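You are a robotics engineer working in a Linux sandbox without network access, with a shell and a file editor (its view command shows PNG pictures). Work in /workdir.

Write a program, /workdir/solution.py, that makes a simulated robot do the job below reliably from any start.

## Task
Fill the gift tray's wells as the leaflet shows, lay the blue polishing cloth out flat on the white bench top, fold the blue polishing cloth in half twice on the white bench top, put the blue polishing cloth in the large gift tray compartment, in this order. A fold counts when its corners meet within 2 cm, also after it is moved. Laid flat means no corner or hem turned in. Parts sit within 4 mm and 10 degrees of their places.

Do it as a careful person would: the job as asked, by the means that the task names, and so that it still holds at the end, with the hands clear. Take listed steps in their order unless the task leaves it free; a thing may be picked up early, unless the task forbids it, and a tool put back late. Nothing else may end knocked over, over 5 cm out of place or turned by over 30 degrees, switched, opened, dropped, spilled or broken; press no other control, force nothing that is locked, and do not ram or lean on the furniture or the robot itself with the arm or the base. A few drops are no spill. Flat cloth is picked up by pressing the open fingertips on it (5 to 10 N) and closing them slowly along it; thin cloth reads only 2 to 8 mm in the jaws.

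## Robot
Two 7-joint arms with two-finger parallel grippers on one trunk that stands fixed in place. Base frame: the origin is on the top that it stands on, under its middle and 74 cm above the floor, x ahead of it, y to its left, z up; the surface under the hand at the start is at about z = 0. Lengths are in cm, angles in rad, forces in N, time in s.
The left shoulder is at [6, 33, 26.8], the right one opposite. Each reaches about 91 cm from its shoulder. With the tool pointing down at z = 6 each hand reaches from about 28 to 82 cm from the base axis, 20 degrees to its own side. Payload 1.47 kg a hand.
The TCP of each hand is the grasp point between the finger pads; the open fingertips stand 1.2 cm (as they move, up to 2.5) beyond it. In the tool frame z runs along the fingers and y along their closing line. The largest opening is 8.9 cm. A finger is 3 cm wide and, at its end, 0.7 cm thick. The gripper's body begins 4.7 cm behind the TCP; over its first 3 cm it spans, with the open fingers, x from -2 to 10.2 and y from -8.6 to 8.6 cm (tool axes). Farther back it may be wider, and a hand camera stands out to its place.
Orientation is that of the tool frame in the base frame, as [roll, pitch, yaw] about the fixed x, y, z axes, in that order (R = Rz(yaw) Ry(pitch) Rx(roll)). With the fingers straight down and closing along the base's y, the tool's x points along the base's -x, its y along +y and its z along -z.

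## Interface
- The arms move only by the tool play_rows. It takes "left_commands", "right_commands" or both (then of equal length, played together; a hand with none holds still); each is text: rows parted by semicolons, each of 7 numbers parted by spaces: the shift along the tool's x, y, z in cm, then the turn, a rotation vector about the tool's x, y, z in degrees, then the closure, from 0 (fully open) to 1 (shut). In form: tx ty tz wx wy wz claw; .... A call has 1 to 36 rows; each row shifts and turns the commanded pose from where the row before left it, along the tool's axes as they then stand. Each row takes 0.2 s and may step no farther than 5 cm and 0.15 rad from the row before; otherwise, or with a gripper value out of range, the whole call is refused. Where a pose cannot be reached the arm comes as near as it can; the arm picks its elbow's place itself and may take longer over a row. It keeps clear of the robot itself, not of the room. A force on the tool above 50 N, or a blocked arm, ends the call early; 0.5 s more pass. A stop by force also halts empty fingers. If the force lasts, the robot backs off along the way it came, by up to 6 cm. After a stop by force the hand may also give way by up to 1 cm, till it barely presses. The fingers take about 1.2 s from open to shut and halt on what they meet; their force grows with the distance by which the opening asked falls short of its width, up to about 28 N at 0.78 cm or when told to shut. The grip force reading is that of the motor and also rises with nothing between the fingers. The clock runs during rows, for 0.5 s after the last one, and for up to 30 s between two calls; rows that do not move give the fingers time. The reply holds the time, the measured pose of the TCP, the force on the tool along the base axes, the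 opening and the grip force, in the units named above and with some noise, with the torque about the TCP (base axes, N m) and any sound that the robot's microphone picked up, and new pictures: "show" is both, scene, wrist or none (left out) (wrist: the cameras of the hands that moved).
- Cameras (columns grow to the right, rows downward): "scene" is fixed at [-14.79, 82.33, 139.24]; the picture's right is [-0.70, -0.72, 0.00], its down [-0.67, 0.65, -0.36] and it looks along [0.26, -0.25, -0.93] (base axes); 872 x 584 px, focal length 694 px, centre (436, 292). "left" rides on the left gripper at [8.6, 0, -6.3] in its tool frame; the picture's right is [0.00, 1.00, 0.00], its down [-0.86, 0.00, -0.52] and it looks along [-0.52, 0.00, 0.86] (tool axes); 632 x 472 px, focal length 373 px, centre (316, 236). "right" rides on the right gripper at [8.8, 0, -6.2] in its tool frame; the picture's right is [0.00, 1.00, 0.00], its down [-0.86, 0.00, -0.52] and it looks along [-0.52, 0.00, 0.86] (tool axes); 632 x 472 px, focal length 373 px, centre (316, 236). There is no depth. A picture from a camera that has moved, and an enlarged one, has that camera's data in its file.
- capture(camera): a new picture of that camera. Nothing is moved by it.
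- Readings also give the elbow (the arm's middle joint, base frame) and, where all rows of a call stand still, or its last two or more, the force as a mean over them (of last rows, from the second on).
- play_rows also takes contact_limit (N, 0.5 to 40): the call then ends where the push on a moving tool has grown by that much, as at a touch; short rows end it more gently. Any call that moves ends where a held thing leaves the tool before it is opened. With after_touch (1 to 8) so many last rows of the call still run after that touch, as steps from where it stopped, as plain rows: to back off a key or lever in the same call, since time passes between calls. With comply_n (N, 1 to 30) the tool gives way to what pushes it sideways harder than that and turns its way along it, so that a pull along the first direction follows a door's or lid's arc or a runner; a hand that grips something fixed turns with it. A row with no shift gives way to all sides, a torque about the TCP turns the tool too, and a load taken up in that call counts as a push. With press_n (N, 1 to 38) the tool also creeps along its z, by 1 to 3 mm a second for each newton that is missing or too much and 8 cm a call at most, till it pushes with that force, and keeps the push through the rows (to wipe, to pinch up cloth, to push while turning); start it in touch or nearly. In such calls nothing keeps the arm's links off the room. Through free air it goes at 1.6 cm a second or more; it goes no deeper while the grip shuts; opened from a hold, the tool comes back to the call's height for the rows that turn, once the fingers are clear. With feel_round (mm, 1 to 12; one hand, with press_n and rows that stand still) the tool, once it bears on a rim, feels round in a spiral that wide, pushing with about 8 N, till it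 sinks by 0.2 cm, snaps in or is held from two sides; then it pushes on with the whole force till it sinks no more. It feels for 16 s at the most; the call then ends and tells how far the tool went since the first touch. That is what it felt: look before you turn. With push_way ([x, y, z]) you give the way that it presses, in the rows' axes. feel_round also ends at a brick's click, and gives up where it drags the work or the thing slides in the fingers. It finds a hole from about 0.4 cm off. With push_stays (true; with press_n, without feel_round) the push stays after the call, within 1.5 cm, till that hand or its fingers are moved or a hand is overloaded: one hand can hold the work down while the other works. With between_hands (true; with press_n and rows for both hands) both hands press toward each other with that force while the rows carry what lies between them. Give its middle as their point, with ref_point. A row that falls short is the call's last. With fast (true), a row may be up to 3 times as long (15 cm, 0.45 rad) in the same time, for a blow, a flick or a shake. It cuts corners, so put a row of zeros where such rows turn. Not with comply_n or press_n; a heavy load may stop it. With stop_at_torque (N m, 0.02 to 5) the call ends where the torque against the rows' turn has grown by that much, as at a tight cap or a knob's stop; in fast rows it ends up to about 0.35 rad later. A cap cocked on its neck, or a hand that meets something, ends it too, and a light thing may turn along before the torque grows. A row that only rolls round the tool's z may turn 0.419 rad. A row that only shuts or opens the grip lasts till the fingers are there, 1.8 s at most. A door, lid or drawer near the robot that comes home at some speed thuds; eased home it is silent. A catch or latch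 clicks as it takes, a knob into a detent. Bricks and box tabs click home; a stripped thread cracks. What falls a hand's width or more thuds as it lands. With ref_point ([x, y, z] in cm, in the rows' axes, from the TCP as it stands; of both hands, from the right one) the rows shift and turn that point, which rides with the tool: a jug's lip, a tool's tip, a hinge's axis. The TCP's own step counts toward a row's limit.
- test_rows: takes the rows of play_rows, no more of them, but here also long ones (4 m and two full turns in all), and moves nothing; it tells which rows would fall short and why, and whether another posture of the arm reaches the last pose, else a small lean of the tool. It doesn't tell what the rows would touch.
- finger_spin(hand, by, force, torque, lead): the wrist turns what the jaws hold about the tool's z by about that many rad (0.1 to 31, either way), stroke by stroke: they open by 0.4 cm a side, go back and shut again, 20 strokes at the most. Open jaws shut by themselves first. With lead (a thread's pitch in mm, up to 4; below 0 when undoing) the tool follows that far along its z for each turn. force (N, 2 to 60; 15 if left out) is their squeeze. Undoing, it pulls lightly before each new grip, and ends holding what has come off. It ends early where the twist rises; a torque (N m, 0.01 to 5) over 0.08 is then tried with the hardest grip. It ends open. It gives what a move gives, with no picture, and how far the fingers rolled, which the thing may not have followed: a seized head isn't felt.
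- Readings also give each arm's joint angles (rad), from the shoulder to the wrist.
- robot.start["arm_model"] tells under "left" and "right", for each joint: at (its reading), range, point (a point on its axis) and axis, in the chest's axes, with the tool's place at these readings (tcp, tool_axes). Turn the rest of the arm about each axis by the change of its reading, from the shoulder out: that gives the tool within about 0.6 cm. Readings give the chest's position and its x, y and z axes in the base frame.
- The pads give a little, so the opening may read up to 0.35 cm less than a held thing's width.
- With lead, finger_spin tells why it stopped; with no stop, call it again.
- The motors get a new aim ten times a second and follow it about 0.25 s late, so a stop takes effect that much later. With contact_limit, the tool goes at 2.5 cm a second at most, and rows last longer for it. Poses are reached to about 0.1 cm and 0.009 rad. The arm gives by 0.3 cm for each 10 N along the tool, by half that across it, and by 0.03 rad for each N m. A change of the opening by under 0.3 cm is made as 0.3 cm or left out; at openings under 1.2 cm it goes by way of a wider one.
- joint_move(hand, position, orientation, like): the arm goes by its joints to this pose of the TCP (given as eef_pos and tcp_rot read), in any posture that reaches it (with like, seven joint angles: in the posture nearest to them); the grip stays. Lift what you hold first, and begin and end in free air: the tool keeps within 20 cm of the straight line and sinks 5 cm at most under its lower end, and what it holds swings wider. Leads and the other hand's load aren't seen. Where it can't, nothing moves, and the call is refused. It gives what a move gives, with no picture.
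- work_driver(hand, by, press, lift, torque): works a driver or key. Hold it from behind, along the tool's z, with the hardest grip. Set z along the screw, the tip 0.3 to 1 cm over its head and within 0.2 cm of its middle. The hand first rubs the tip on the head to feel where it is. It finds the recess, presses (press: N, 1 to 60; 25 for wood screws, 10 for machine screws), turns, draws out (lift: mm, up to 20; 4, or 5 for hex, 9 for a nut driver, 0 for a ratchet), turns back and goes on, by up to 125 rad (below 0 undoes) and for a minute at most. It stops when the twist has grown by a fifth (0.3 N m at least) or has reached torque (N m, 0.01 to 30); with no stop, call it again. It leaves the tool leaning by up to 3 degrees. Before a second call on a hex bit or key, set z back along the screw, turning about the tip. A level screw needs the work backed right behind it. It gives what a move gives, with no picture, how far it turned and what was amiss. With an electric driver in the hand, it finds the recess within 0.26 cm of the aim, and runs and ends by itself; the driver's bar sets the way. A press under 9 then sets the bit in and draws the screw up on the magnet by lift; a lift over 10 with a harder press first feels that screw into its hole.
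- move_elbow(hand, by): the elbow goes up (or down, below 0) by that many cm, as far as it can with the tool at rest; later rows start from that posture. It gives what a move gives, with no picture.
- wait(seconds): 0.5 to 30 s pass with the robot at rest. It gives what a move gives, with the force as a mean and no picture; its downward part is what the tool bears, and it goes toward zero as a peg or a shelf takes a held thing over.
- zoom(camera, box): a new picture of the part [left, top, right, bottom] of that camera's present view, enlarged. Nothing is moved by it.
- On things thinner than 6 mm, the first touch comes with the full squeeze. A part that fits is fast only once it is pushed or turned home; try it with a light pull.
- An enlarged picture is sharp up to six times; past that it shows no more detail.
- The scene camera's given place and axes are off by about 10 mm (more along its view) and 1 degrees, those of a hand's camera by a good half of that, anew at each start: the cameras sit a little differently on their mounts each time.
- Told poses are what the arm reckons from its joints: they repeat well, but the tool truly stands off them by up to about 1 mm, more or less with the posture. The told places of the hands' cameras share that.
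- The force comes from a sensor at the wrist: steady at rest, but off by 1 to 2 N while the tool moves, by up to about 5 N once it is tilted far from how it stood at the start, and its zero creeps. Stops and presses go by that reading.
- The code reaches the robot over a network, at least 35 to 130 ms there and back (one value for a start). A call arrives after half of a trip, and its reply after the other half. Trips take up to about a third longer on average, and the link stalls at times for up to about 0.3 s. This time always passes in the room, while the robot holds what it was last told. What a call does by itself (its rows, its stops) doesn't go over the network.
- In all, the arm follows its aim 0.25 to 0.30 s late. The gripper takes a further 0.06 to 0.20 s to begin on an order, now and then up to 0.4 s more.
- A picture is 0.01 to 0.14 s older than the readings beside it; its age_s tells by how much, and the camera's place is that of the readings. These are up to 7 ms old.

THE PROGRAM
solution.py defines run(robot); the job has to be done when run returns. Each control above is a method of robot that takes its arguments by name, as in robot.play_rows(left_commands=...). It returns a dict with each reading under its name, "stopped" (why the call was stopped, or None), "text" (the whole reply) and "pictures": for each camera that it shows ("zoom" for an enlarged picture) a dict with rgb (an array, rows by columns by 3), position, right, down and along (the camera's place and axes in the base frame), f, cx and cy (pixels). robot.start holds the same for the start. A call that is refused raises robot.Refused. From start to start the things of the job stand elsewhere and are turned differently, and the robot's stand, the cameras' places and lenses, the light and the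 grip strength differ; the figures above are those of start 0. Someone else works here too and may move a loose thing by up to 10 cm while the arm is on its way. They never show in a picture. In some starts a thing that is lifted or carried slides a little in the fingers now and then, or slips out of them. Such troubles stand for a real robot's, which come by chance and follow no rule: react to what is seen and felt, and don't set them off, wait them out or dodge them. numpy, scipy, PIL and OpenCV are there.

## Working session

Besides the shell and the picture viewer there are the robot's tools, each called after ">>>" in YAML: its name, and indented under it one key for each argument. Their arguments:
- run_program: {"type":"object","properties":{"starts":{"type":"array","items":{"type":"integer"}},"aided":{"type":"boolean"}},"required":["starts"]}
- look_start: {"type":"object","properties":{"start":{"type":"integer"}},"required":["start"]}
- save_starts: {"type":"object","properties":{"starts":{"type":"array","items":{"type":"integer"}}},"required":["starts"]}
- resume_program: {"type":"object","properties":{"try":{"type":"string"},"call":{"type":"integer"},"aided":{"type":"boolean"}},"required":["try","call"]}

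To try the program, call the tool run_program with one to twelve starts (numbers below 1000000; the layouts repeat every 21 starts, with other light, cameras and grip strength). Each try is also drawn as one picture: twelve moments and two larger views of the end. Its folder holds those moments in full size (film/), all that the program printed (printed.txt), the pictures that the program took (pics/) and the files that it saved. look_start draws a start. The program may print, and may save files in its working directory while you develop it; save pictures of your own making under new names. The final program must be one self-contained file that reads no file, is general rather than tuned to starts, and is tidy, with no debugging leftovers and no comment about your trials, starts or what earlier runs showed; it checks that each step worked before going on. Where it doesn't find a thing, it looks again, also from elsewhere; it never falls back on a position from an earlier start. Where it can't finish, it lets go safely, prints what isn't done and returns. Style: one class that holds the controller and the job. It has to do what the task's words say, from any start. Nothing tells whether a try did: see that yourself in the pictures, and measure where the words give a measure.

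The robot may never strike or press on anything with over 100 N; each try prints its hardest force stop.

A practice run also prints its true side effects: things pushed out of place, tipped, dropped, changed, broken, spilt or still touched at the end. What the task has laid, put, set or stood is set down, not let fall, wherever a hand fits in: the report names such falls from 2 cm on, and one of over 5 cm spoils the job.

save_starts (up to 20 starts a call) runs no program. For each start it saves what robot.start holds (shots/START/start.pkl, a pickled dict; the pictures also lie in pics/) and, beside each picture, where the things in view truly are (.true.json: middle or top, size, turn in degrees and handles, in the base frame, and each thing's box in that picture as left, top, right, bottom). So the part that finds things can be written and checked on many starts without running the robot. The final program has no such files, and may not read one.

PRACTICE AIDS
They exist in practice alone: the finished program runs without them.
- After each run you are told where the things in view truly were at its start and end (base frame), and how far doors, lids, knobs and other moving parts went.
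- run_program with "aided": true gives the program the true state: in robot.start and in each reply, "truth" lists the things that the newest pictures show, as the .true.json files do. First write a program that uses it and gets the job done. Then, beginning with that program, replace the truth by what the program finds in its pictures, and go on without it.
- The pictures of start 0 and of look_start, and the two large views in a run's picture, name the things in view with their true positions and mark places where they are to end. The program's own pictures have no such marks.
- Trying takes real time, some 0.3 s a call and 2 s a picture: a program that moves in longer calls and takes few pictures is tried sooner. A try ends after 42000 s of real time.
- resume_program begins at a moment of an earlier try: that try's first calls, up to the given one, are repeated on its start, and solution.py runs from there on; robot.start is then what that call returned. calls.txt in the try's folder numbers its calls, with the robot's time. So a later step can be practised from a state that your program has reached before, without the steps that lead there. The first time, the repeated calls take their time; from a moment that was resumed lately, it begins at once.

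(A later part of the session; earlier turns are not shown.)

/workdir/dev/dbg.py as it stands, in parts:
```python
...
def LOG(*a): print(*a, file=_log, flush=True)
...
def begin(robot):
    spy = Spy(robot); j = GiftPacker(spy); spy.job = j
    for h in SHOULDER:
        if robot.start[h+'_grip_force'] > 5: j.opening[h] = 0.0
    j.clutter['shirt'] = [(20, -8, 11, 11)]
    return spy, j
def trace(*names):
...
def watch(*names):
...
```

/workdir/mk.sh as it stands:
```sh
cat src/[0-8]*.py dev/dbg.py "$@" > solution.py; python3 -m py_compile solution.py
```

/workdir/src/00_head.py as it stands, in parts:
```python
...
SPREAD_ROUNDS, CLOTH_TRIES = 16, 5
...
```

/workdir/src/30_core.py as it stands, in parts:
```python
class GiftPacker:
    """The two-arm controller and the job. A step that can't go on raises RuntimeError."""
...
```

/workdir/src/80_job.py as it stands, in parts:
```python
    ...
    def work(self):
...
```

```bash
cd /workdir && cat src/00_head.py src/10_geom.py src/30_core.py
```

```text
"""Pack a gift set: seat six parts in the tray, then spread, fold and stow the cloth.

Lengths are in cm and angles in degrees. A hand pose is the vector
[x, y, z, yaw, lean_x, lean_y]: yaw is the heading that the hand's camera looks along,
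and lean is the way and the angle by which the wrist leans from upright.
"""
from contextlib import suppress
from types import SimpleNamespace

import cv2
import numpy as np
from scipy.optimize import least_squares
from scipy.spatial.transform import Rotation

STEPS = ["filling the wells", "laying the cloth out flat", "folding it twice", "putting it in the large compartment"]

# The robot.
LEFT, RIGHT = "left", "right"
OTHER = {LEFT: RIGHT, RIGHT: LEFT}
SHOULDER = {LEFT: np.array([6.0, 33.0, 26.8]), RIGHT: np.array([6.0, -33.0, 26.8])}
LINKS = np.array([[0, 0, 0], [0, 0, 0], [0, 0, 29.3], [5.25, 0, 0], [-7.75, 0, 34.26], [0, 0, 0], [-7.6, 0, 9.7], [0, 0, 14.98]])
JOINT_SENSE = {LEFT: np.array([-1, 1, -1, 1, -1, 1, -1]), RIGHT: np.ones(7)}
JOINT_RANGE = np.array([[-3.0, -2.0, -3.0, 0.6, -3.0, -1.6, -2.9], [3.0, 2.0, 3.0, 3.15, 3.0, 3.0, 2.9]])
ARM_SPHERES = [  # link, centre in that link's frame, radius
    [3, 0, -2, 0, 7.5], [3, -7.75, -2, 1.3, 6.0], [3, -7.75, 0, 8.3, 5.2], [3, -7.75, 0, 12, 5.0],
    [4, 0, 0, -19, 5.0], [4, 0, -1, -16, 4.8], [4, 0, -2, -13, 4.8], [4, 0, -3.5, -10, 4.7], [4, 0, -5, -7, 4.6],
    [4, 0, -5, -3.5, 4.6], [4, 0, -5, 0, 4.6], [5, 0, 0, 0, 4.8], [5, -3.8, 0, 0, 4.6],
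    [7, 0, 0, -27, 4.4], [7, 0, 0, -23.5, 4.4], [7, 0, 0, -20, 4.4], [7, 0, 0, -16, 4.4],
    [7, 0, -2, -11, 4.0], [7, 0, 2, -11, 4.0], [7, 5.5, 0, -10, 1.5], [7, 8.7, 0, -6.3, 2.3], [7, 10, 0, -8.4, 2.4]]
OPEN = 8.9

# The fixed room: walls and the window sill that overhangs the bench.
BACK_WALL_X, SIDE_WALL_Y, FRONT_EDGE_X = 63.6, 103.0, -4.4
SILL = np.array([[42.0, -200.0, 36.3], [70.0, 29.7, 39.6]])

# The leaflet's dark drawings, as [leftward, up its slope] from the middle of its foot.
LEAFLET_SLOPE = np.array([0.454, 0.0, 0.891])
LEAFLET_DRAWINGS = np.array([[[11.5, 12.9], [4.4, 11.0], [8.5, 1.5], [15.8, 4.0]],
                             [[-6.8, 11.7], [-13.1, 11.7], [-13.1, 1.3], [-6.8, 1.3]],
                             [[14.3, 24.2], [8.7, 22.8], [12.2, 14.6], [17.8, 16.2]]])

# The tray, in its own frame: x points from the large compartment to the wells.
TRAY_HALF, TRAY_RIM, FOAM_TOP, TRAY_FLOOR = np.array([16.25, 10.0]), 2.2, 1.52, 0.45
COMPARTMENT = np.array([-6.25, 0.0])

# The leaflet's plan in the order of its steps: the part, its well's middle and half its width.
WELLS = [SimpleNamespace(kind=kind, xy=np.array(xy), half=half) for kind, xy, half in [
    ("brooch", (12.7, -6.4), 1.87), ("phial", (12.7, 0.0), 1.37), ("pot", (12.7, 6.4), 2.1),
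    ("thimble", (6.6, 0.0), 1.04), ("ring", (6.6, 6.4), 2.1), ("ring", (6.6, -6.4), 2.1)]]

# Each part's size, and the [z, radius] outlines of its coloured piece and of the rest, where that may bound the colour.
PARTS = {kind: SimpleNamespace(width=width, height=height, profile=profile, rest=rest) for kind, width, height, profile, rest in [
    ("brooch", 3.6, 2.5, [[2.38, 1.2], [2.53, 1.11]], None),
    ("phial", 2.6, 5.2, [[0.0, 1.05], [3.2, 1.27]], [[3.82, 0.92], [5.1, 0.95]]),
    ("pot", 4.0, 3.1, [[2.0, 1.87], [2.58, 1.95]], None),
    ("thimble", 2.0, 2.7, [[-0.2, 0.84], [2.3, 0.82]], None),
    ("ring", 4.0, 2.8, [[2.52, 2.01], [2.6, 2.01]], [[0.05, 2.0], [2.6, 2.01]])]}
GRASP_HEIGHT, CARRY_LIFT = 1.2, 4.6

# Where the hands wait and look from, and how far aside they go to look again.
HOME = {LEFT: np.array([32.0, 58.0, 24.0, -135.0, 0.0, 0.0]), RIGHT: np.array([27.0, -4.0, 26.0, -120.0, 0.0, 0.0])}
PARKED = np.array([30.0, -30.0, 24.0, -150.0, 0.0, 0.0])
SURVEY_POSES = [[22, 70, 32, 0, -22, 0], [32, 52, 34, -90, 0, -18], [20, 83, 34, -90, 0, -18]]
NUDGES = [(0.0, 0.0), (-5.0, -9.0), (6.0, -3.0)]

# The cloth is worked in the lane: the strip of bench, as [x, y, heading], that both hands reach.
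CLOTH_SIDE, OVERHANG = 28.4, 3.0
SPREAD_ROUNDS, CLOTH_TRIES = 16, 5
LANE = np.array([34.7, 25.0, -24.0])
SIDE = {LEFT: 1, RIGHT: -1}
LOOKOUTS = {LEFT: [[32, 22, 44, -114, -9, -19], [41, 38, 44, -114, -7, -15], [24, 62, 40, -90, 0, -16], [8, 72, 40, -90, 0, 0]],
            RIGHT: [[29, 23, 28, -90, 0, -10], [29, 12, 26, -255, 0, 0]]}


def unit(v):
    v = np.asarray(v, float)
    return v / np.maximum(np.linalg.norm(v, axis=-1, keepdims=True), 1e-9)


def length(v):
    return np.linalg.norm(v, axis=-1)


def heading(v):
    v = np.asarray(v, float)
    return np.degrees(np.arctan2(v[..., 1], v[..., 0]))


def toward(angle):
    return np.stack([np.cos(np.radians(angle)), np.sin(np.radians(angle))], -1)


def wrap(angle, period=360.0):
    return (angle + period / 2) % period - period / 2


def turned(points, angle):
    return np.asarray(points, float) @ np.array([toward(angle), toward(angle + 90)])


def pose_at(xy, z, yaw, lean=(0.0, 0.0)):
    return np.array([xy[0], xy[1], z, yaw, lean[0], lean[1]], float)


def raised(pose, z):
    return pose_at(pose, z, pose[3], pose[4:])


def axes_of(poses):
    """The tool's axes (as columns) for one pose or an array of them."""
    poses = np.asarray(poses, float)
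    zero = np.zeros_like(poses[..., 0])
    lean = Rotation.from_rotvec(np.stack([-poses[..., 5], poses[..., 4], zero], -1), degrees=True)
    spin = Rotation.from_rotvec(np.stack([zero, zero, poses[..., 3]], -1), degrees=True)
    return (lean * spin).as_matrix() * [-1.0, 1.0, -1.0]


def pose_of(position, axes):
    up = -axes[:, 2]
    lean = unit(up[:2]) * np.degrees(np.arctan2(length(up[:2]), up[2]))
    spin = axes_of(pose_at(position, 0, 0, lean)).T @ axes
    return pose_at(position, position[2], -heading(spin[:, 0]), lean)


def fingertip(width):
    """How far the fingertips stand beyond the TCP at this opening."""
    return np.sqrt(5.5 ** 2 - (width / 2 - 0.8) ** 2) - 2.94


def tip_pose(xy, z, yaw, lean=(0.0, 0.0), width=0.2):
    """The pose that has the middle of the fingertips at this place."""
    pose = pose_at(xy, z, yaw, lean)
    pose[:3] -= fingertip(width) * axes_of(pose)[:, 2]
    return pose


def shifted(pose, xy=(0.0, 0.0), z=0.0):
    return pose + pose_at(xy, z, 0.0)


def box_distance(points, low, high):
    """Signed distance to an axis-parallel box."""
    beyond = np.maximum(np.asarray(low) - points, points - np.asarray(high))
    return length(np.maximum(beyond, 0)) + np.minimum(beyond.max(-1), 0)


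def link_frames(hand, joints):
    """The origin and the axes of each link and, last, of the tool."""
    origin, frame = SHOULDER[hand], np.eye(3)
    origins, frames = [], []
    for index, (offset, angle) in enumerate(zip(LINKS, np.r_[joints * JOINT_SENSE[hand], np.pi])):
        c, s = np.cos(angle), np.sin(angle)
        origin = origin + frame @ offset
        frame = frame @ ([[c, 0, s], [0, 1, 0], [-s, 0, c]] if index in (1, 3, 5) else [[c, -s, 0], [s, c, 0], [0, 0, 1]])
        origins.append(origin)
        frames.append(frame)
    return np.array(origins), np.array(frames)


def sweep(hand, joints, poses, width, load):
    """Foresee the arm on its way through the poses, turning its joints as little as it can.

    Gives the spheres that cover it at each pose, and how much room its joints have left.
    """
    tip, half = fingertip(width), width / 2
    spheres = ARM_SPHERES + load
    for side in (-1, 1):
        spheres += [[7, x, side * (half + 0.3), tip - 0.5, 0.5] for x in (-1.1, 0, 1.1)]
        spheres += [[7, x, side * (half + 0.5), tip - 2.2, 0.8] for x in (-0.8, 0.8)]
        spheres += [[7, 0, side * (half + 0.9), tip - 4.4, 1.6], [7, 0, side * (half + 2.2), tip - 7, 2.0]]
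    spheres = np.array(spheres) * [1, 1, JOINT_SENSE[hand][0], 1, 1]
    link = spheres[:, 0].astype(int)
    joints = np.array(joints)
    origins, frames = link_frames(hand, joints)
    centres, room = [], []
    for pose, axes in zip(poses, axes_of(poses)):
        for _ in range(4):
            hinges = frames[range(7), :, [2, 1, 2, 1, 2, 1, 2]] * JOINT_SENSE[hand][:, None]
            jacobian = np.c_[np.cross(hinges, origins[7] - origins[:7]), 20 * hinges].T
            error = np.r_[pose[:3] - origins[7], 10 * np.cross(frames[7].T, axes.T).sum(0)]
            joints += jacobian.T @ np.linalg.solve(jacobian @ jacobian.T + 0.5 * np.eye(6), error)
            origins, frames = link_frames(hand, joints)
            short = length(pose[:3] - origins[7])
            if short < 0.2:
                break
        centres.append(origins[link] + np.einsum("nij,nj->ni", frames[link], spheres[:, 1:4]))
        room.append(-short if short > 0.5 else 12 * min(*(joints - JOINT_RANGE[0]), *(JOINT_RANGE[1] - joints)))
    return SimpleNamespace(centres=np.array(centres), radii=spheres[:, 4], room=np.array(room), joints=joints)


def in_lane(along, across=0.0):
    return LANE[:2] + turned([along, across], LANE[2])


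class GiftPacker:
    """The two-arm controller and the job. A step that can't go on raises RuntimeError."""

    def __init__(self, robot):
        self.robot = robot
        self.now = dict(robot.start)
        self.opening = {hand: self.now[hand + "_width"] for hand in SHOULDER}
        self.mount = {hand: np.zeros(7) for hand in SHOULDER}
        self.load = {hand: [] for hand in SHOULDER}
        self.white = {}
        self.tray = None
        self.leaflet = None
        self.clutter = {}
        self.loose = []
        self.filled = set()
        self.done = 0
        self.random = np.random.default_rng(0)

    # ------------------------------------------------------------------ motion

    def pose(self, hand):
        """The measured pose, its yaw counted the way the last joint is wound."""
        axes = Rotation.from_euler("xyz", self.now[hand + "_tcp_rot"]).as_matrix()
        pose = pose_of(self.now[hand + "_eef_pos"], axes)
        spin = np.degrees(self.now[hand + "_joint angles"][6]) * (1 if hand == LEFT else -1)
        near = heading(pose[:2] - SHOULDER[hand][:2]) - 180 + spin
        pose[3] = near + wrap(pose[3] - near)
        return pose

    def width(self, hand):
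        return self.now[hand + "_width"]

    @staticmethod
    def unwound(hand, pose):
        """The same pose with the yaw that lies within the last joint's range."""
        middle = heading(pose[:2] - SHOULDER[hand][:2]) - 180
        return pose_at(pose, pose[2], middle + wrap(pose[3] - middle), pose[4:])

    @staticmethod
    def steps(waypoints, step=4.0, turn=7.5):
        """Poses along straight legs, the first left out. A waypoint may hold a pose per hand."""
        poses = []
        for a, b in zip(waypoints, waypoints[1:]):
            change = np.asarray(b) - a
            count = max(1, np.ceil(length(change[..., :3]).max() / step), np.ceil(length(change[..., 3:]).max() / turn))
            poses.extend(np.linspace(a, b, int(count) + 1)[1:])
        return np.array(poses)

    def room_distance(self, points):
        """Distance from points to the furniture, the robot's columns and the things on the bench."""
        flat = points[..., :2]
        gaps = [BACK_WALL_X - points[..., 0], SIDE_WALL_Y - points[..., 1], box_distance(points, *SILL) - 0.5,
                length(flat) - 4.5]
        girth = np.interp(points[..., 2], [2, 4, 11, 15], [6.8, 5.8, 5.8, 7.3])
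        gaps += [np.maximum(length(flat - shoulder[:2]) - girth, points[..., 2] - 30) for shoulder in SHOULDER.values()]
        if self.leaflet is not None:
            local = turned(flat - self.leaflet[:2], -self.leaflet[2])
            face = 0.454 * points[..., 2] - 0.891 * local[..., 0]
            beyond = np.stack([face, abs(local[..., 1]) - 21.0, points[..., 2] - 26.5], -1)
            gaps.append(box_distance(beyond, -1e3, 0) - 0.3)
        return np.min(gaps, 0)

    def clutter_distance(self, points, ignore=()):
        """Distance from points to the tray and to the loose things, each a set of upright cylinders."""
        gaps = [np.full(points.shape[:-1], 99.0)]
        if self.tray is not None and "tray" not in ignore:
            local = np.dstack([turned(points[..., :2] - self.tray[:2], -self.tray[2]), points[..., 2]])
            gaps.append(box_distance(local, [*-TRAY_HALF, -9], [*TRAY_HALF, TRAY_RIM]))
        upright = [(part.kind, part.xy, part.floor) for part in self.loose if "parts" not in ignore]
        upright += [(WELLS[index].kind, self.on_tray(WELLS[index].xy), TRAY_FLOOR) for index in self.filled]
        cylinders = [[*xy, PARTS[kind].width * (0.62 if kind == "brooch" else 0.5), floor + PARTS[kind].height]
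                     for kind, xy, floor in upright]
        cylinders += [row for name, rows in self.clutter.items() if name not in ignore for row in rows]
        if cylinders:
            x, y, radius, height = np.transpose(cylinders)
            low = points[..., 2] < height.max() + 8
            near = points[low][:, None]
            distance = np.maximum(length(near[..., :2] - np.c_[x, y]) - radius, near[..., 2] - height)
            gaps[0][low] = distance.min(1)
        return np.min(gaps, 0)

    def on_tray(self, local):
        return self.tray[:2] + turned(local, self.tray[2])

    def margins(self, paths, width=None, ignore=()):
        """The room that the arms have at each pose of their paths; below zero it can't be taken."""
        arms = {hand: sweep(hand, self.now[hand + "_joint angles"], paths.get(hand, [self.pose(hand)]),
                            width if width and hand in paths else self.width(hand), self.load[hand]) for hand in SHOULDER}
        left, right = arms.values()
        apart = length(left.centres[:, :, None] - right.centres[:, None]) - left.radii[:, None] - right.radii
        gaps = [apart.min((1, 2))]
        for arm in map(arms.get, paths):
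            distance = np.minimum(self.room_distance(arm.centres), self.clutter_distance(arm.centres, ignore))
            gaps += [arm.room, (distance - arm.radii).min(1)]
        return np.min(gaps, 0)

    def margin(self, ways, width=None, ignore=()):
        """The least room along each hand's waypoints, not counting the way to the first."""
        waypoints = np.stack(list(ways.values()), 1)
        lead = self.steps([np.array([self.pose(hand) for hand in ways]), waypoints[0]], 8.0, 25.0)
        poses = np.array([*lead, *self.steps(waypoints, 1.5)])
        return self.margins(dict(zip(ways, poses.swapaxes(0, 1))), width, ignore)[len(lead) - 1:].min()

    def play(self, paths, openings=None, **options):
        """Run the hands through equally many poses. Tells whether the rows were stopped."""
        rows = {}
        for hand, poses in paths.items():
            poses = np.vstack([self.pose(hand), poses])
            axes = axes_of(poses)
            shifts = np.einsum("nij,ni->nj", axes[:-1], np.diff(poses[:, :3], axis=0))
            turns = Rotation.from_matrix(axes[:-1].transpose(0, 2, 1) @ axes[1:]).as_rotvec(degrees=True)
            asked = np.broadcast_to(self.opening[hand] if openings is None else openings, len(shifts))
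            self.opening[hand] = asked[-1]
            table = np.c_[shifts, turns, np.clip(1 - asked / OPEN, 0, 1)]
            rows[hand + "_commands"] = [" ".join(f"{value:.4f}" for value in row) for row in table]
        for first in range(0, len(shifts), 36):
            commands = {key: ";".join(lines[first:first + 36]) for key, lines in rows.items()}
            self.now.update(self.robot.play_rows(**commands, **options))
            if self.now["stopped"]:
                return True
        return False

    def follow(self, paths, openings=None):
        """Play paths that should meet nothing, and check that the hands arrived."""
        if self.play(paths, openings):
            raise RuntimeError(self.now["stopped"])
        for hand, poses in paths.items():
            if length(self.pose(hand)[:3] - poses[-1][:3]) > 1.5:
                raise RuntimeError(f"the {hand} hand fell short of its goal")

    def move(self, hand, *waypoints, step=3.0, opening=None):
        self.follow({hand: self.steps([self.pose(hand), *waypoints], step)}, opening)

    def move_both(self, *waypoints, step=2.5):
        """Move both hands in step; each waypoint is a pair of poses, left then right."""
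        poses = self.steps([np.array([self.pose(LEFT), self.pose(RIGHT)]), *map(np.array, waypoints)], step)
        self.follow({LEFT: poses[:, 0], RIGHT: poses[:, 1]})

    def grip(self, hand, opening, rows=1, **options):
        openings = np.linspace(self.opening[hand], opening, rows + 1)[1:]
        self.play({hand: np.tile(self.pose(hand), (rows, 1))}, openings, **options)

    def rest(self, seconds=0.5):
        self.now.update(self.robot.wait(seconds=seconds))

    def route(self, hand, goal, width, ignore=()):
        """Waypoints through free air: the plainest way if it is clear, else one bent until it is."""
        start, base = self.pose(hand), SHOULDER[hand][:2]

        def rated(vias):
            margins = self.margins({hand: self.steps([start, start, *vias, goal], 1.5)}, width, ignore)
            ramp = 0.12 * np.arange(len(margins)) - 0.4
            wanted = np.minimum(1.2, np.minimum(margins[0] + ramp, max(margins[-1], 0.3) + ramp[::-1]))
            return SimpleNamespace(vias=vias, lack=(np.maximum(wanted - margins, 0) ** 2).sum(),
                                   passable=margins.min() > min(-0.3, margins[0] - 0.2, max(margins[-1], -0.7) - 0.1))

        bearing = (heading(start[:2] - base) + heading(goal[:2] - base)) / 2
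        hub = base + 29.0 * toward(bearing) if hand == LEFT else [28.0, (start[1] + goal[1]) / 2]
        aside = turned(unit(goal[:2] - start[:2]), 90)
        plain = [[]] + [[shifted((start + goal) / 2, by * aside)] for by in (5, -5, 10, -10)]
        for z in sorted({max(start[2], goal[2], floor) for floor in (0.0, 14.0, 22.0, 30.0)}):
            plain += [[raised(start, z), raised(goal, z)],
                      [raised(start, z), pose_at(hub, z, (start[3] + goal[3]) / 2), raised(goal, z)]]
        plain += [[raised(start, max(start[2], 12)), pose_at(hub, 18, (start[3] + goal[3]) / 2), raised(goal, max(goal[2], 12))]]
        best = None
        for option in map(rated, plain):
            if best is None or option.lack < best.lack:
                best = option
            if best.lack < 0.05:
                break
        random = np.random.default_rng(0)
        for _ in range(400):
            if best.lack < 0.05:
                break
            vias = np.array(best.vias) if len(best.vias) else np.linspace(start, goal, 5)[1:-1]
            vias[random.integers(len(vias))] += random.normal(0, [2, 2, 2.5, 10, 6, 6]) * random.uniform(0.3, 1.5)
            vias[:, 2] = np.maximum(vias[:, 2], min(start[2], goal[2]))
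            best = min(best, rated(vias), key=lambda option: option.lack)
        if not best.passable:
            raise RuntimeError(f"no clear way for the {hand} hand")
        return [*best.vias, goal]

    def travel(self, hand, goal, opening=None, ignore=(), step=4.5):
        way = self.route(hand, goal, self.width(hand) if opening is None else opening, ignore)
        self.move(hand, *way, step=step, opening=opening)

    def go_home(self, hand):
        """Go to the waiting place and there undo the twist that the upper arm has gathered."""
        home = HOME[hand]
        self.travel(hand, home)
        if abs(self.now[hand + "_joint angles"][2]) > 0.2:
            joints = [np.radians(heading(home[:2] - SHOULDER[hand][:2])) * JOINT_SENSE[hand][0], -0.3, 0.0, 2.3, 0.0, 1.1, 0.0]
            self.now.update(self.robot.joint_move(
                hand=hand, position=home[:3].tolist(), orientation=Rotation.from_matrix(axes_of(home)).as_euler("xyz").tolist(),
                like=sweep(hand, joints, np.tile(home, (3, 1)), OPEN, []).joints.tolist()))
```

```bash
cd /workdir && cat src/60_cloth.py src/40_look.py
```

```text
    # ------------------------------------------------------------------ handling cloth

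    def see_cloth(self, hand=LEFT, whole=True, first=()):
        """The cloth's shape, from as many views as it takes to see some or the whole of it."""
        known, cloth = 0, None
        self.go_home(hand)
        for view in self.look_from(hand, np.array([*first, *LOOKOUTS[hand]], float)):
            cells, places = cloth_cells(view)
            known = np.where(known == 0, np.sign(cells), known)
            mask = largest_patch(cv2.morphologyEx(np.uint8(known > 0), cv2.MORPH_OPEN, np.ones((3, 3))))
            unseen = (cv2.dilate(mask, np.ones((9, 9))) > 0) & cv2.erode(np.uint8(known == 0), np.ones((3, 3)))
            cloth = shape_of(mask, places) if mask.sum() > 3000 else None
            if cloth and not (whole and unseen.any()):
                break
        self.go_home(hand)
        if cloth is None:
            raise RuntimeError("the cloth wasn't found")
        return cloth

    def tips(self, hand):
        """The hand's pose, with the place of its shut fingertips for that of the TCP."""
        pose = self.pose(hand)
        return np.r_[pose[:3] + fingertip(0.2) * axes_of(pose)[:, 2], pose[3:]]

    def steer(self, hands, waypoints, step=2.5, opening=None):
        """Lead the fingertips through waypoints (one per hand in each), turning and leaning the wrists as the room demands."""
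        def rated(tips):
            poses = [[tip_pose(tip, max(tip[2], 0.1 + 0.025 * length(tip[4:])), tip[3], tip[4:], self.width(hand))
                      for hand, tip in zip(hands, pair)] for pair in tips]
            paths = dict(zip(hands, self.steps([np.array([*map(self.pose, hands)]), *np.array(poses)], step).swapaxes(0, 1)))
            margins = self.margins(paths, opening)
            return SimpleNamespace(tips=tips, paths=paths, lack=(np.maximum(0.5 - margins, 0) ** 2).sum(), least=margins.min())

        best = rated(np.array(waypoints))
        for _ in range(400):
            if best.lack < 0.3:
                break
            tips = best.tips.copy()
            tips[self.random.integers(len(tips)), self.random.integers(len(hands)), 3:] += self.random.normal(0, 5, 3)
            option = rated(tips)
            if option.lack < 0.95 * best.lack:
                best = option
        if best.least < -0.8:
            raise RuntimeError("no room to move the cloth")
        self.follow(best.paths, opening)

    def touch_down(self, tips, yaws, depth, opening, stroke, hover=4.5):
        """Set the fingertips on tips of the cloth, the inner finger this deep in, with room for an inward stroke."""
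        ways = {}
        for hand, tip in tips.items():
            inward = toward(tip.inward)
            xy = tip.xy + (depth - opening / 2) * inward
            lows = [self.unwound(hand, tip_pose(xy, 0.9, tip.inward + turn, width=opening)) for turn in (-90, 90, -110, -70)]
            plans = [[tip_pose(xy, hover, low[3], low[4:] + lean, opening), low, shifted(low, stroke * inward, -0.7)]
                     for low in lows for lean in [(0, 0), (-12, 0), (-22, 4), (9, -5)]]
            costs = [abs(wrap(low[3] - yaws[hand])) / 30 + abs(wrap(low[3] - tip.inward, 90)) / 10 for _, low, _ in plans]
            ways[hand] = self.best_way(hand, plans, opening, costs=np.array(costs), least=-0.7)[:2]
            self.travel(hand, ways[hand][0], opening)
        self.play({hand: np.linspace(*way, int(1.6 * hover))[1:] for hand, way in ways.items()}, contact_limit=4)
        self.play({hand: np.linspace(way[1], shifted(way[1], z=-1.5), 6) for hand, way in ways.items()}, contact_limit=3)

    def bite(self, tips, yaws, depth=3.3, hover=4.5):
        """Pinch up the very edge of the cloth: pressing on the bench, the outer finger sweeps it against the inner.

        Tells whether all hands hold some; if not, all let go again.
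        """
        opening = depth + 1.3
        self.touch_down(tips, yaws, depth, opening, opening / 2, hover)
        openings = np.r_[[opening] * 3, np.arange(opening, 1.1, -0.4), 0, 0, 0]
        sweeps = (opening - np.r_[opening, openings[:-1]]) / 2
        self.play({hand: [shifted(self.pose(hand), by * toward(tip.inward)) for by in sweeps] for hand, tip in tips.items()},
                  openings, press_n=8)
        if self.holds_cloth(tips):
            return True
        self.lay_edge({hand: tip.inward + 180 for hand, tip in tips.items()})
        return False

    def holds_cloth(self, hands):
        return min(map(self.width, hands)) > 0.08

    def lift_off(self, hands):
        """Raise the fingers, leaning the wrists homeward and so away from the sill."""
        starts = {hand: self.tips(hand) for hand in hands}
        self.steer(hands, [[pose_at(start, max(z, start[2]), start[3], start[4:] + lean * unit(HOME[hand][:2] - start[:2]))
                            for hand, start in starts.items()] for z, lean in [(1.5, 0), (2.5, 10), (5.0, 18)]])

    def lay_edge(self, outwards, floor=0.0):
        """Let go of the tips and nudge them over outward, then stroke out the crease that the pinch has left."""
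        starts = {hand: self.tips(hand) for hand in outwards}
        self.play({hand: [self.pose(hand)] * 2 for hand in outwards}, 4.0)
        self.steer(outwards, [[pose_at(starts[hand][:2] + out * toward(way), floor + z, starts[hand][3]) for hand, way in outwards.items()]
                              for out, z in [(2.5, 1.3), (2.5, 2.0), (-1.5, 2.0)]], 0.8)
        self.stroke({hand: SimpleNamespace(xy=starts[hand][:2] + 3.8 * toward(way), inward=way + 180) for hand, way in outwards.items()}, floor)

    def stroke(self, tips, floor=0.0):
        """Hold the cloth down with the inner finger while the outer one, opening, skims over the tip."""
        openings = np.r_[[1.3] * 5, np.arange(1.3, 6.6, 0.4), 6.5, 6.5]
        paths = {}
        for hand, tip in tips.items():
            inward, yaw = toward(tip.inward), self.pose(hand)[3]
            paths[hand] = [tip_pose(tip.xy + (6.0 - opening / 2) * inward, floor + 0.35, yaw + wrap(tip.inward + 90 - yaw, 180),
                                    np.degrees(0.25 / (opening + 0.7)) * inward, opening) for opening in openings]
        self.follow({hand: [*np.linspace(self.pose(hand), shifted(path[0], z=1.5), 6), *(shifted(path[0], z=z) for z in (1.2, 0.8, 0.4))]
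                     for hand, path in paths.items()}, 1.3)
        self.play(paths, openings, press_n=4)
        self.lift_off(tips)

    def release(self, hands):
        self.play({hand: [self.pose(hand)] for hand in hands}, 4.5)
        self.lift_off(hands)

    # ------------------------------------------------------------------ spreading the cloth

    @staticmethod
    def abreast(along, z, apart, yaws, splay=0.0, back=0.0):
        """Fingertip poses side by side in the lane, with yaws counted from it and the wrists leaning apart and back."""
        middle = min(0.0, 12 - apart / 2) * (along > 0)
        return [pose_at(in_lane(along, middle + side * apart / 2), z, LANE[2] + yaw, turned([-back, side * splay], LANE[2]))
                for side, yaw in zip(SIDE.values(), yaws)]

    def hands_apart(self):
        return length(self.tips(LEFT)[:3] - self.tips(RIGHT)[:3])

    def hang(self, yaws, most):
        """Lift the cloth over the near end of the lane and draw it taut, this far at most. Gives its width there."""
        apart = np.clip(self.hands_apart() - 3, 17.0, 20.0)
        self.steer(SIDE, [[raised(self.tips(hand), 3.0) for hand in SIDE],
                          self.abreast(-7, 14, apart, yaws, 20), self.abreast(-16, 29, apart, yaws, 30)])
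        way, gains = toward(LANE[2] + 90), np.arange(0.0, (most - apart) / 2, 0.2)
        taut = self.play({hand: [shifted(self.pose(hand), SIDE[hand] * gain * way) for gain in gains] for hand in SIDE}, contact_limit=2.0)
        if not self.holds_cloth(SIDE):
            raise RuntimeError("the cloth slipped out of the fingers")
        return self.hands_apart() - 1.0 * taut

    def draw_out(self, cloth):
        """Let the cloth hang from one tip and lay it out lengthwise, so that a corner trails behind."""
        tips = [tip_of(cloth, cloth.outline @ toward(angle)) for angle in range(0, 360, 30)]
        tips.sort(key=lambda tip: max(0, abs(length(tip.xy - SHOULDER[LEFT][:2]) - 33) - 9) - length(tip.xy - cloth.middle) + self.random.normal())
        self.travel(RIGHT, PARKED)
        for tip in tips:
            with suppress(RuntimeError):
                self.bite({LEFT: tip}, {LEFT: -120}, hover=7.5)
                break
        if self.opening[LEFT] > 0:
            raise RuntimeError("the cloth couldn't be pinched")
        yaw = LANE[2] - 70
        self.steer([LEFT], [[raised(self.tips(LEFT), 9)], [pose_at((31, 37), 42, yaw)], [pose_at((31, 5), 42, yaw)]], 3.5)
        self.steer([LEFT], [[pose_at((31, y), z, yaw)] for y, z in [(12, 36), (44, 4), (50, 1)]])

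    def take_trailing_corner(self, hand, yaw, reach):
        for depth in (3.3, 3.8, 4.4):
            cloth = self.see_cloth(hand, whole=False)
            if self.bite({hand: tip_of(cloth, reach(cloth.outline))}, {hand: yaw}, depth, 6.0):
                return
        raise RuntimeError("a corner of the cloth couldn't be pinched")

    def lay_by_hem(self, hanging=(-90, -90), landing=(-45, -135)):
        """With two neighbouring corners in hand, let the cloth hang and lay it down the lane."""
        apart = self.hang(hanging, 26.0)
        way = [(-14, 26, 0, 30), (-9, 22, 0, 30), (0, 12, 0.25, 25), (7, 5, 0.7, 12), (10.8, 2, 1, 0)]
        self.steer(SIDE, [self.abreast(along, z, apart - share, np.add(hanging, share * np.subtract(landing, hanging)), splay)
                          for along, z, share, splay in way])
        self.lay_edge({hand: LANE[2] + yaw + 90 for hand, yaw in zip(SIDE, landing)})

    def open_out(self, cloth):
        """Find two neighbouring corners by letting the cloth hang, and lay it out from them.

        Hung from any point, its lowest point is a corner; hung from both, it is a neighbour of that corner.
        """
        self.draw_out(cloth)
        self.take_trailing_corner(RIGHT, -170, lambda outline: length(outline - self.tips(LEFT)[:2]))
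        yaws = (-70, -120)
        apart = self.hang(yaws, 29.0)
        self.steer(SIDE, [self.abreast(along, z, apart, yaws, splay, back)
                          for along, z, splay, back in [(-15, 20, 25, 0), (1, 7, 10, 10), (14, 1, 0, 20)]])
        self.release([LEFT])
        self.take_trailing_corner(LEFT, LANE[2] - 90, lambda outline: -outline @ toward(LANE[2]))
        self.lay_by_hem((-90, -180), (-45, -180))

    def stand_back(self):
        """Set down any cloth that is held, and go home."""
        holding = [hand for hand in SIDE if self.opening[hand] == 0]
        if holding:
            with suppress(RuntimeError):
                self.steer(holding, [[raised(self.tips(hand), 2.0) for hand in holding]])
            self.release(holding)
        for hand in (RIGHT, LEFT):
            self.go_home(hand)

    def lay_again(self, cloth):
        """Take the two near corners, which trailed last time, and lay the cloth out from them."""
        corners = dict(zip(SIDE, corners_of(cloth)[:1:-1]))
        if self.bite(corners, {hand: LANE[2] - 90 - 45 * SIDE[hand] for hand in SIDE}):
            self.lay_by_hem()

    def spread_cloth(self):
        """Work the cloth until it lies flat in the lane, and give its frame."""
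        layings = 0
        for _ in range(SPREAD_ROUNDS):
            self.stand_back()
            cloth = self.see_cloth()
            frame, corners = frame_of(cloth), corners_of(cloth)
            square = frame.stray < 1.6 and frame.skew < 1.8 and frame.sides.min() > CLOTH_SIDE - 0.6
            if square and length(frame.middle - LANE[:2]) < 3.0:
                return frame
            opened = cloth.area > 0.5 * CLOTH_SIDE ** 2 and length(corners[2].xy - corners[3].xy) > 18
            layings = layings + 1 if opened and layings < 4 else 0
            try:
                (self.lay_again if layings else self.open_out)(cloth)
            except RuntimeError:
                layings *= 4
        raise RuntimeError("the cloth couldn't be laid flat")

    # ------------------------------------------------------------------ seeing

    def view_of(self, hand, picture):
        """A picture's camera, its colour contrasts and the pixels that the fingers leave clear."""
        image = cv2.GaussianBlur(picture["rgb"].astype(np.float32), (0, 0), 0.8)
        grey = image.min(2)
        white = self.white.setdefault(hand, np.median(image[grey > np.percentile(grey, 60)], 0))
        r, g, b = (image * white.mean() / white).transpose(2, 0, 1)
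        view = SimpleNamespace(
            origin=np.array(picture["position"]), axes=np.array([picture[key] for key in ("right", "down", "along")]).T,
            focal=picture["f"], centre=np.array([picture["cx"], picture["cy"]]), mount=self.mount[hand],
            red=contrast(r, g), yellow=contrast(g, b), blue=contrast(b, r), light=g / np.percentile(grey, 85))
        pose, half, tip = self.pose(hand), self.width(hand) / 2, fingertip(self.width(hand))
        fingers = np.zeros(grey.shape, np.uint8)
        for side in (-1, 1):
            box = [[x, side * (half + y), tip - z] for x in (-1.7, 1.7) for y, z in [(-0.3, -0.3), (1.2, -0.3), (-0.3, 7), (3.5, 6)]]
            corners = to_pixels(view, pose[:3] + box @ axes_of(pose).T)
            cv2.fillConvexPoly(fingers, cv2.convexHull(corners.astype(np.int32)), 1)
        view.clear = fingers == 0
        return view

    def look(self, hand):
        self.rest()
        return self.view_of(hand, self.robot.capture(camera=hand)["pictures"][hand])

    def calibrate(self, views):
        """Find how the left camera sits on its mount, and the tray, from the wells seen from all sides."""
        sightings = well_sightings(views, self.tray, WELLS)
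        if len({id(view) for view, _, _ in sightings}) < 4:
            return False
        fit = robust_fit(lambda x: np.r_[well_errors(sightings, x[:3], x[3:]), 0.05 * x[3:]], np.r_[self.tray, np.zeros(7)])
        if np.percentile(abs(fit.fun), 80) > 0.1:
            return False
        self.tray, self.mount[LEFT][:] = fit.x[:3], fit.x[3:]
        return True

    def track_tray(self, view, well):
        """Set the tray's place right by an empty well. Tells whether that was seen about where it should be."""
        sightings = well_sightings([view], self.tray, [well])
        if not sightings:
            return False
        fit = robust_fit(lambda xy: well_errors(sightings, np.r_[xy, self.tray[2]]), self.tray[:2])
        if np.percentile(abs(fit.fun), 80) > 0.1 or length(fit.x - self.tray[:2]) > 1.5:
            return False
        self.tray[:2] = fit.x
        return True

    def floor_at(self, xy):
        """The height that a part at this place stands on."""
        local = turned(xy - self.tray[:2], -self.tray[2])
        return TRAY_FLOOR if (abs(local) < TRAY_HALF).all() else 0.0

    def parts_in(self, view, kinds=PARTS, floor=None):
        """The upright parts that a view shows, on the bench or the tray unless their floor is given."""
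        found = []
        for kind in kinds:
            shape = PARTS[kind]
            for pixels in outlines(view, *part_colour(view, kind), convex=kind != "phial"):
                flat = to_level(view, pixels, 2.2 + (floor or 0.0))
                xy = flat.mean(0)
                sight = np.linspace([*xy, 2.2 + (floor or 0.0)], view.origin, 30)
                on_bench = xy[0] > FRONT_EDGE_X and self.room_distance(sight).min() > 0.3
                if not (on_bench and 0.12 < area(flat) / shape.width ** 2 < 2.0 and stands_out(view, kind, pixels)):
                    continue
                z = self.floor_at(xy) if floor is None else floor
                fit = robust_fit(lambda place: part_errors(view, shape, pixels, place, z), xy)
                error = np.percentile(abs(fit.fun), 75)
                if error < 0.13 + 0.001 * length(sight[0] - view.origin):
                    turn = brooch_heading(view, fit.x, z) if kind == "brooch" else None
                    found.append(SimpleNamespace(kind=kind, xy=fit.x, floor=z, turn=turn))
        return found

    def take_stock(self, view):
        """Note the parts in view as seated or loose. Gives the loose ones."""
        fresh = []
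        for part in self.parts_in(view, {well.kind for index, well in enumerate(WELLS) if index not in self.filled}):
            seats = {index for index, well in enumerate(WELLS)
                     if well.kind == part.kind and length(self.on_tray(well.xy) - part.xy) < 0.45}
            self.filled |= seats
            if not seats:
                fresh.append(part)
        # A glint of gold on a larger part can pass for a thimble.
        larger = [part for part in fresh + self.loose if part.kind != "thimble"]
        fresh = [part for part in fresh if part.kind != "thimble" or all(length(part.xy - other.xy) > 2.4 for other in larger)]
        self.loose = fresh + [old for old in self.loose if all(length(old.xy - new.xy) > 2.0 for new in fresh)]
        return fresh
```

```bash
cd /workdir && cat > dev/e39.py <<'E'
SAG=-0.3; SAG2=0.3; SPREAD_ROUNDS=9; CLOTH_TRIES=1
_fw = GiftPacker.fill_wells
GiftPacker.fill_wells = lambda j: (_fw(j), LOG('FILLED', j.filled))
@guarded
def run(robot):
    s, j = begin(robot); j.clutter = {}
    trace('hang', 'bite'); watch('fold_away>steer', 'fold_across>slip_off', 'fold_across>steer', 'lay_in_tray>move')
    j.work(); print('DONE')
E
sh mk.sh dev/e39.py
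```

```text
(no output)
```

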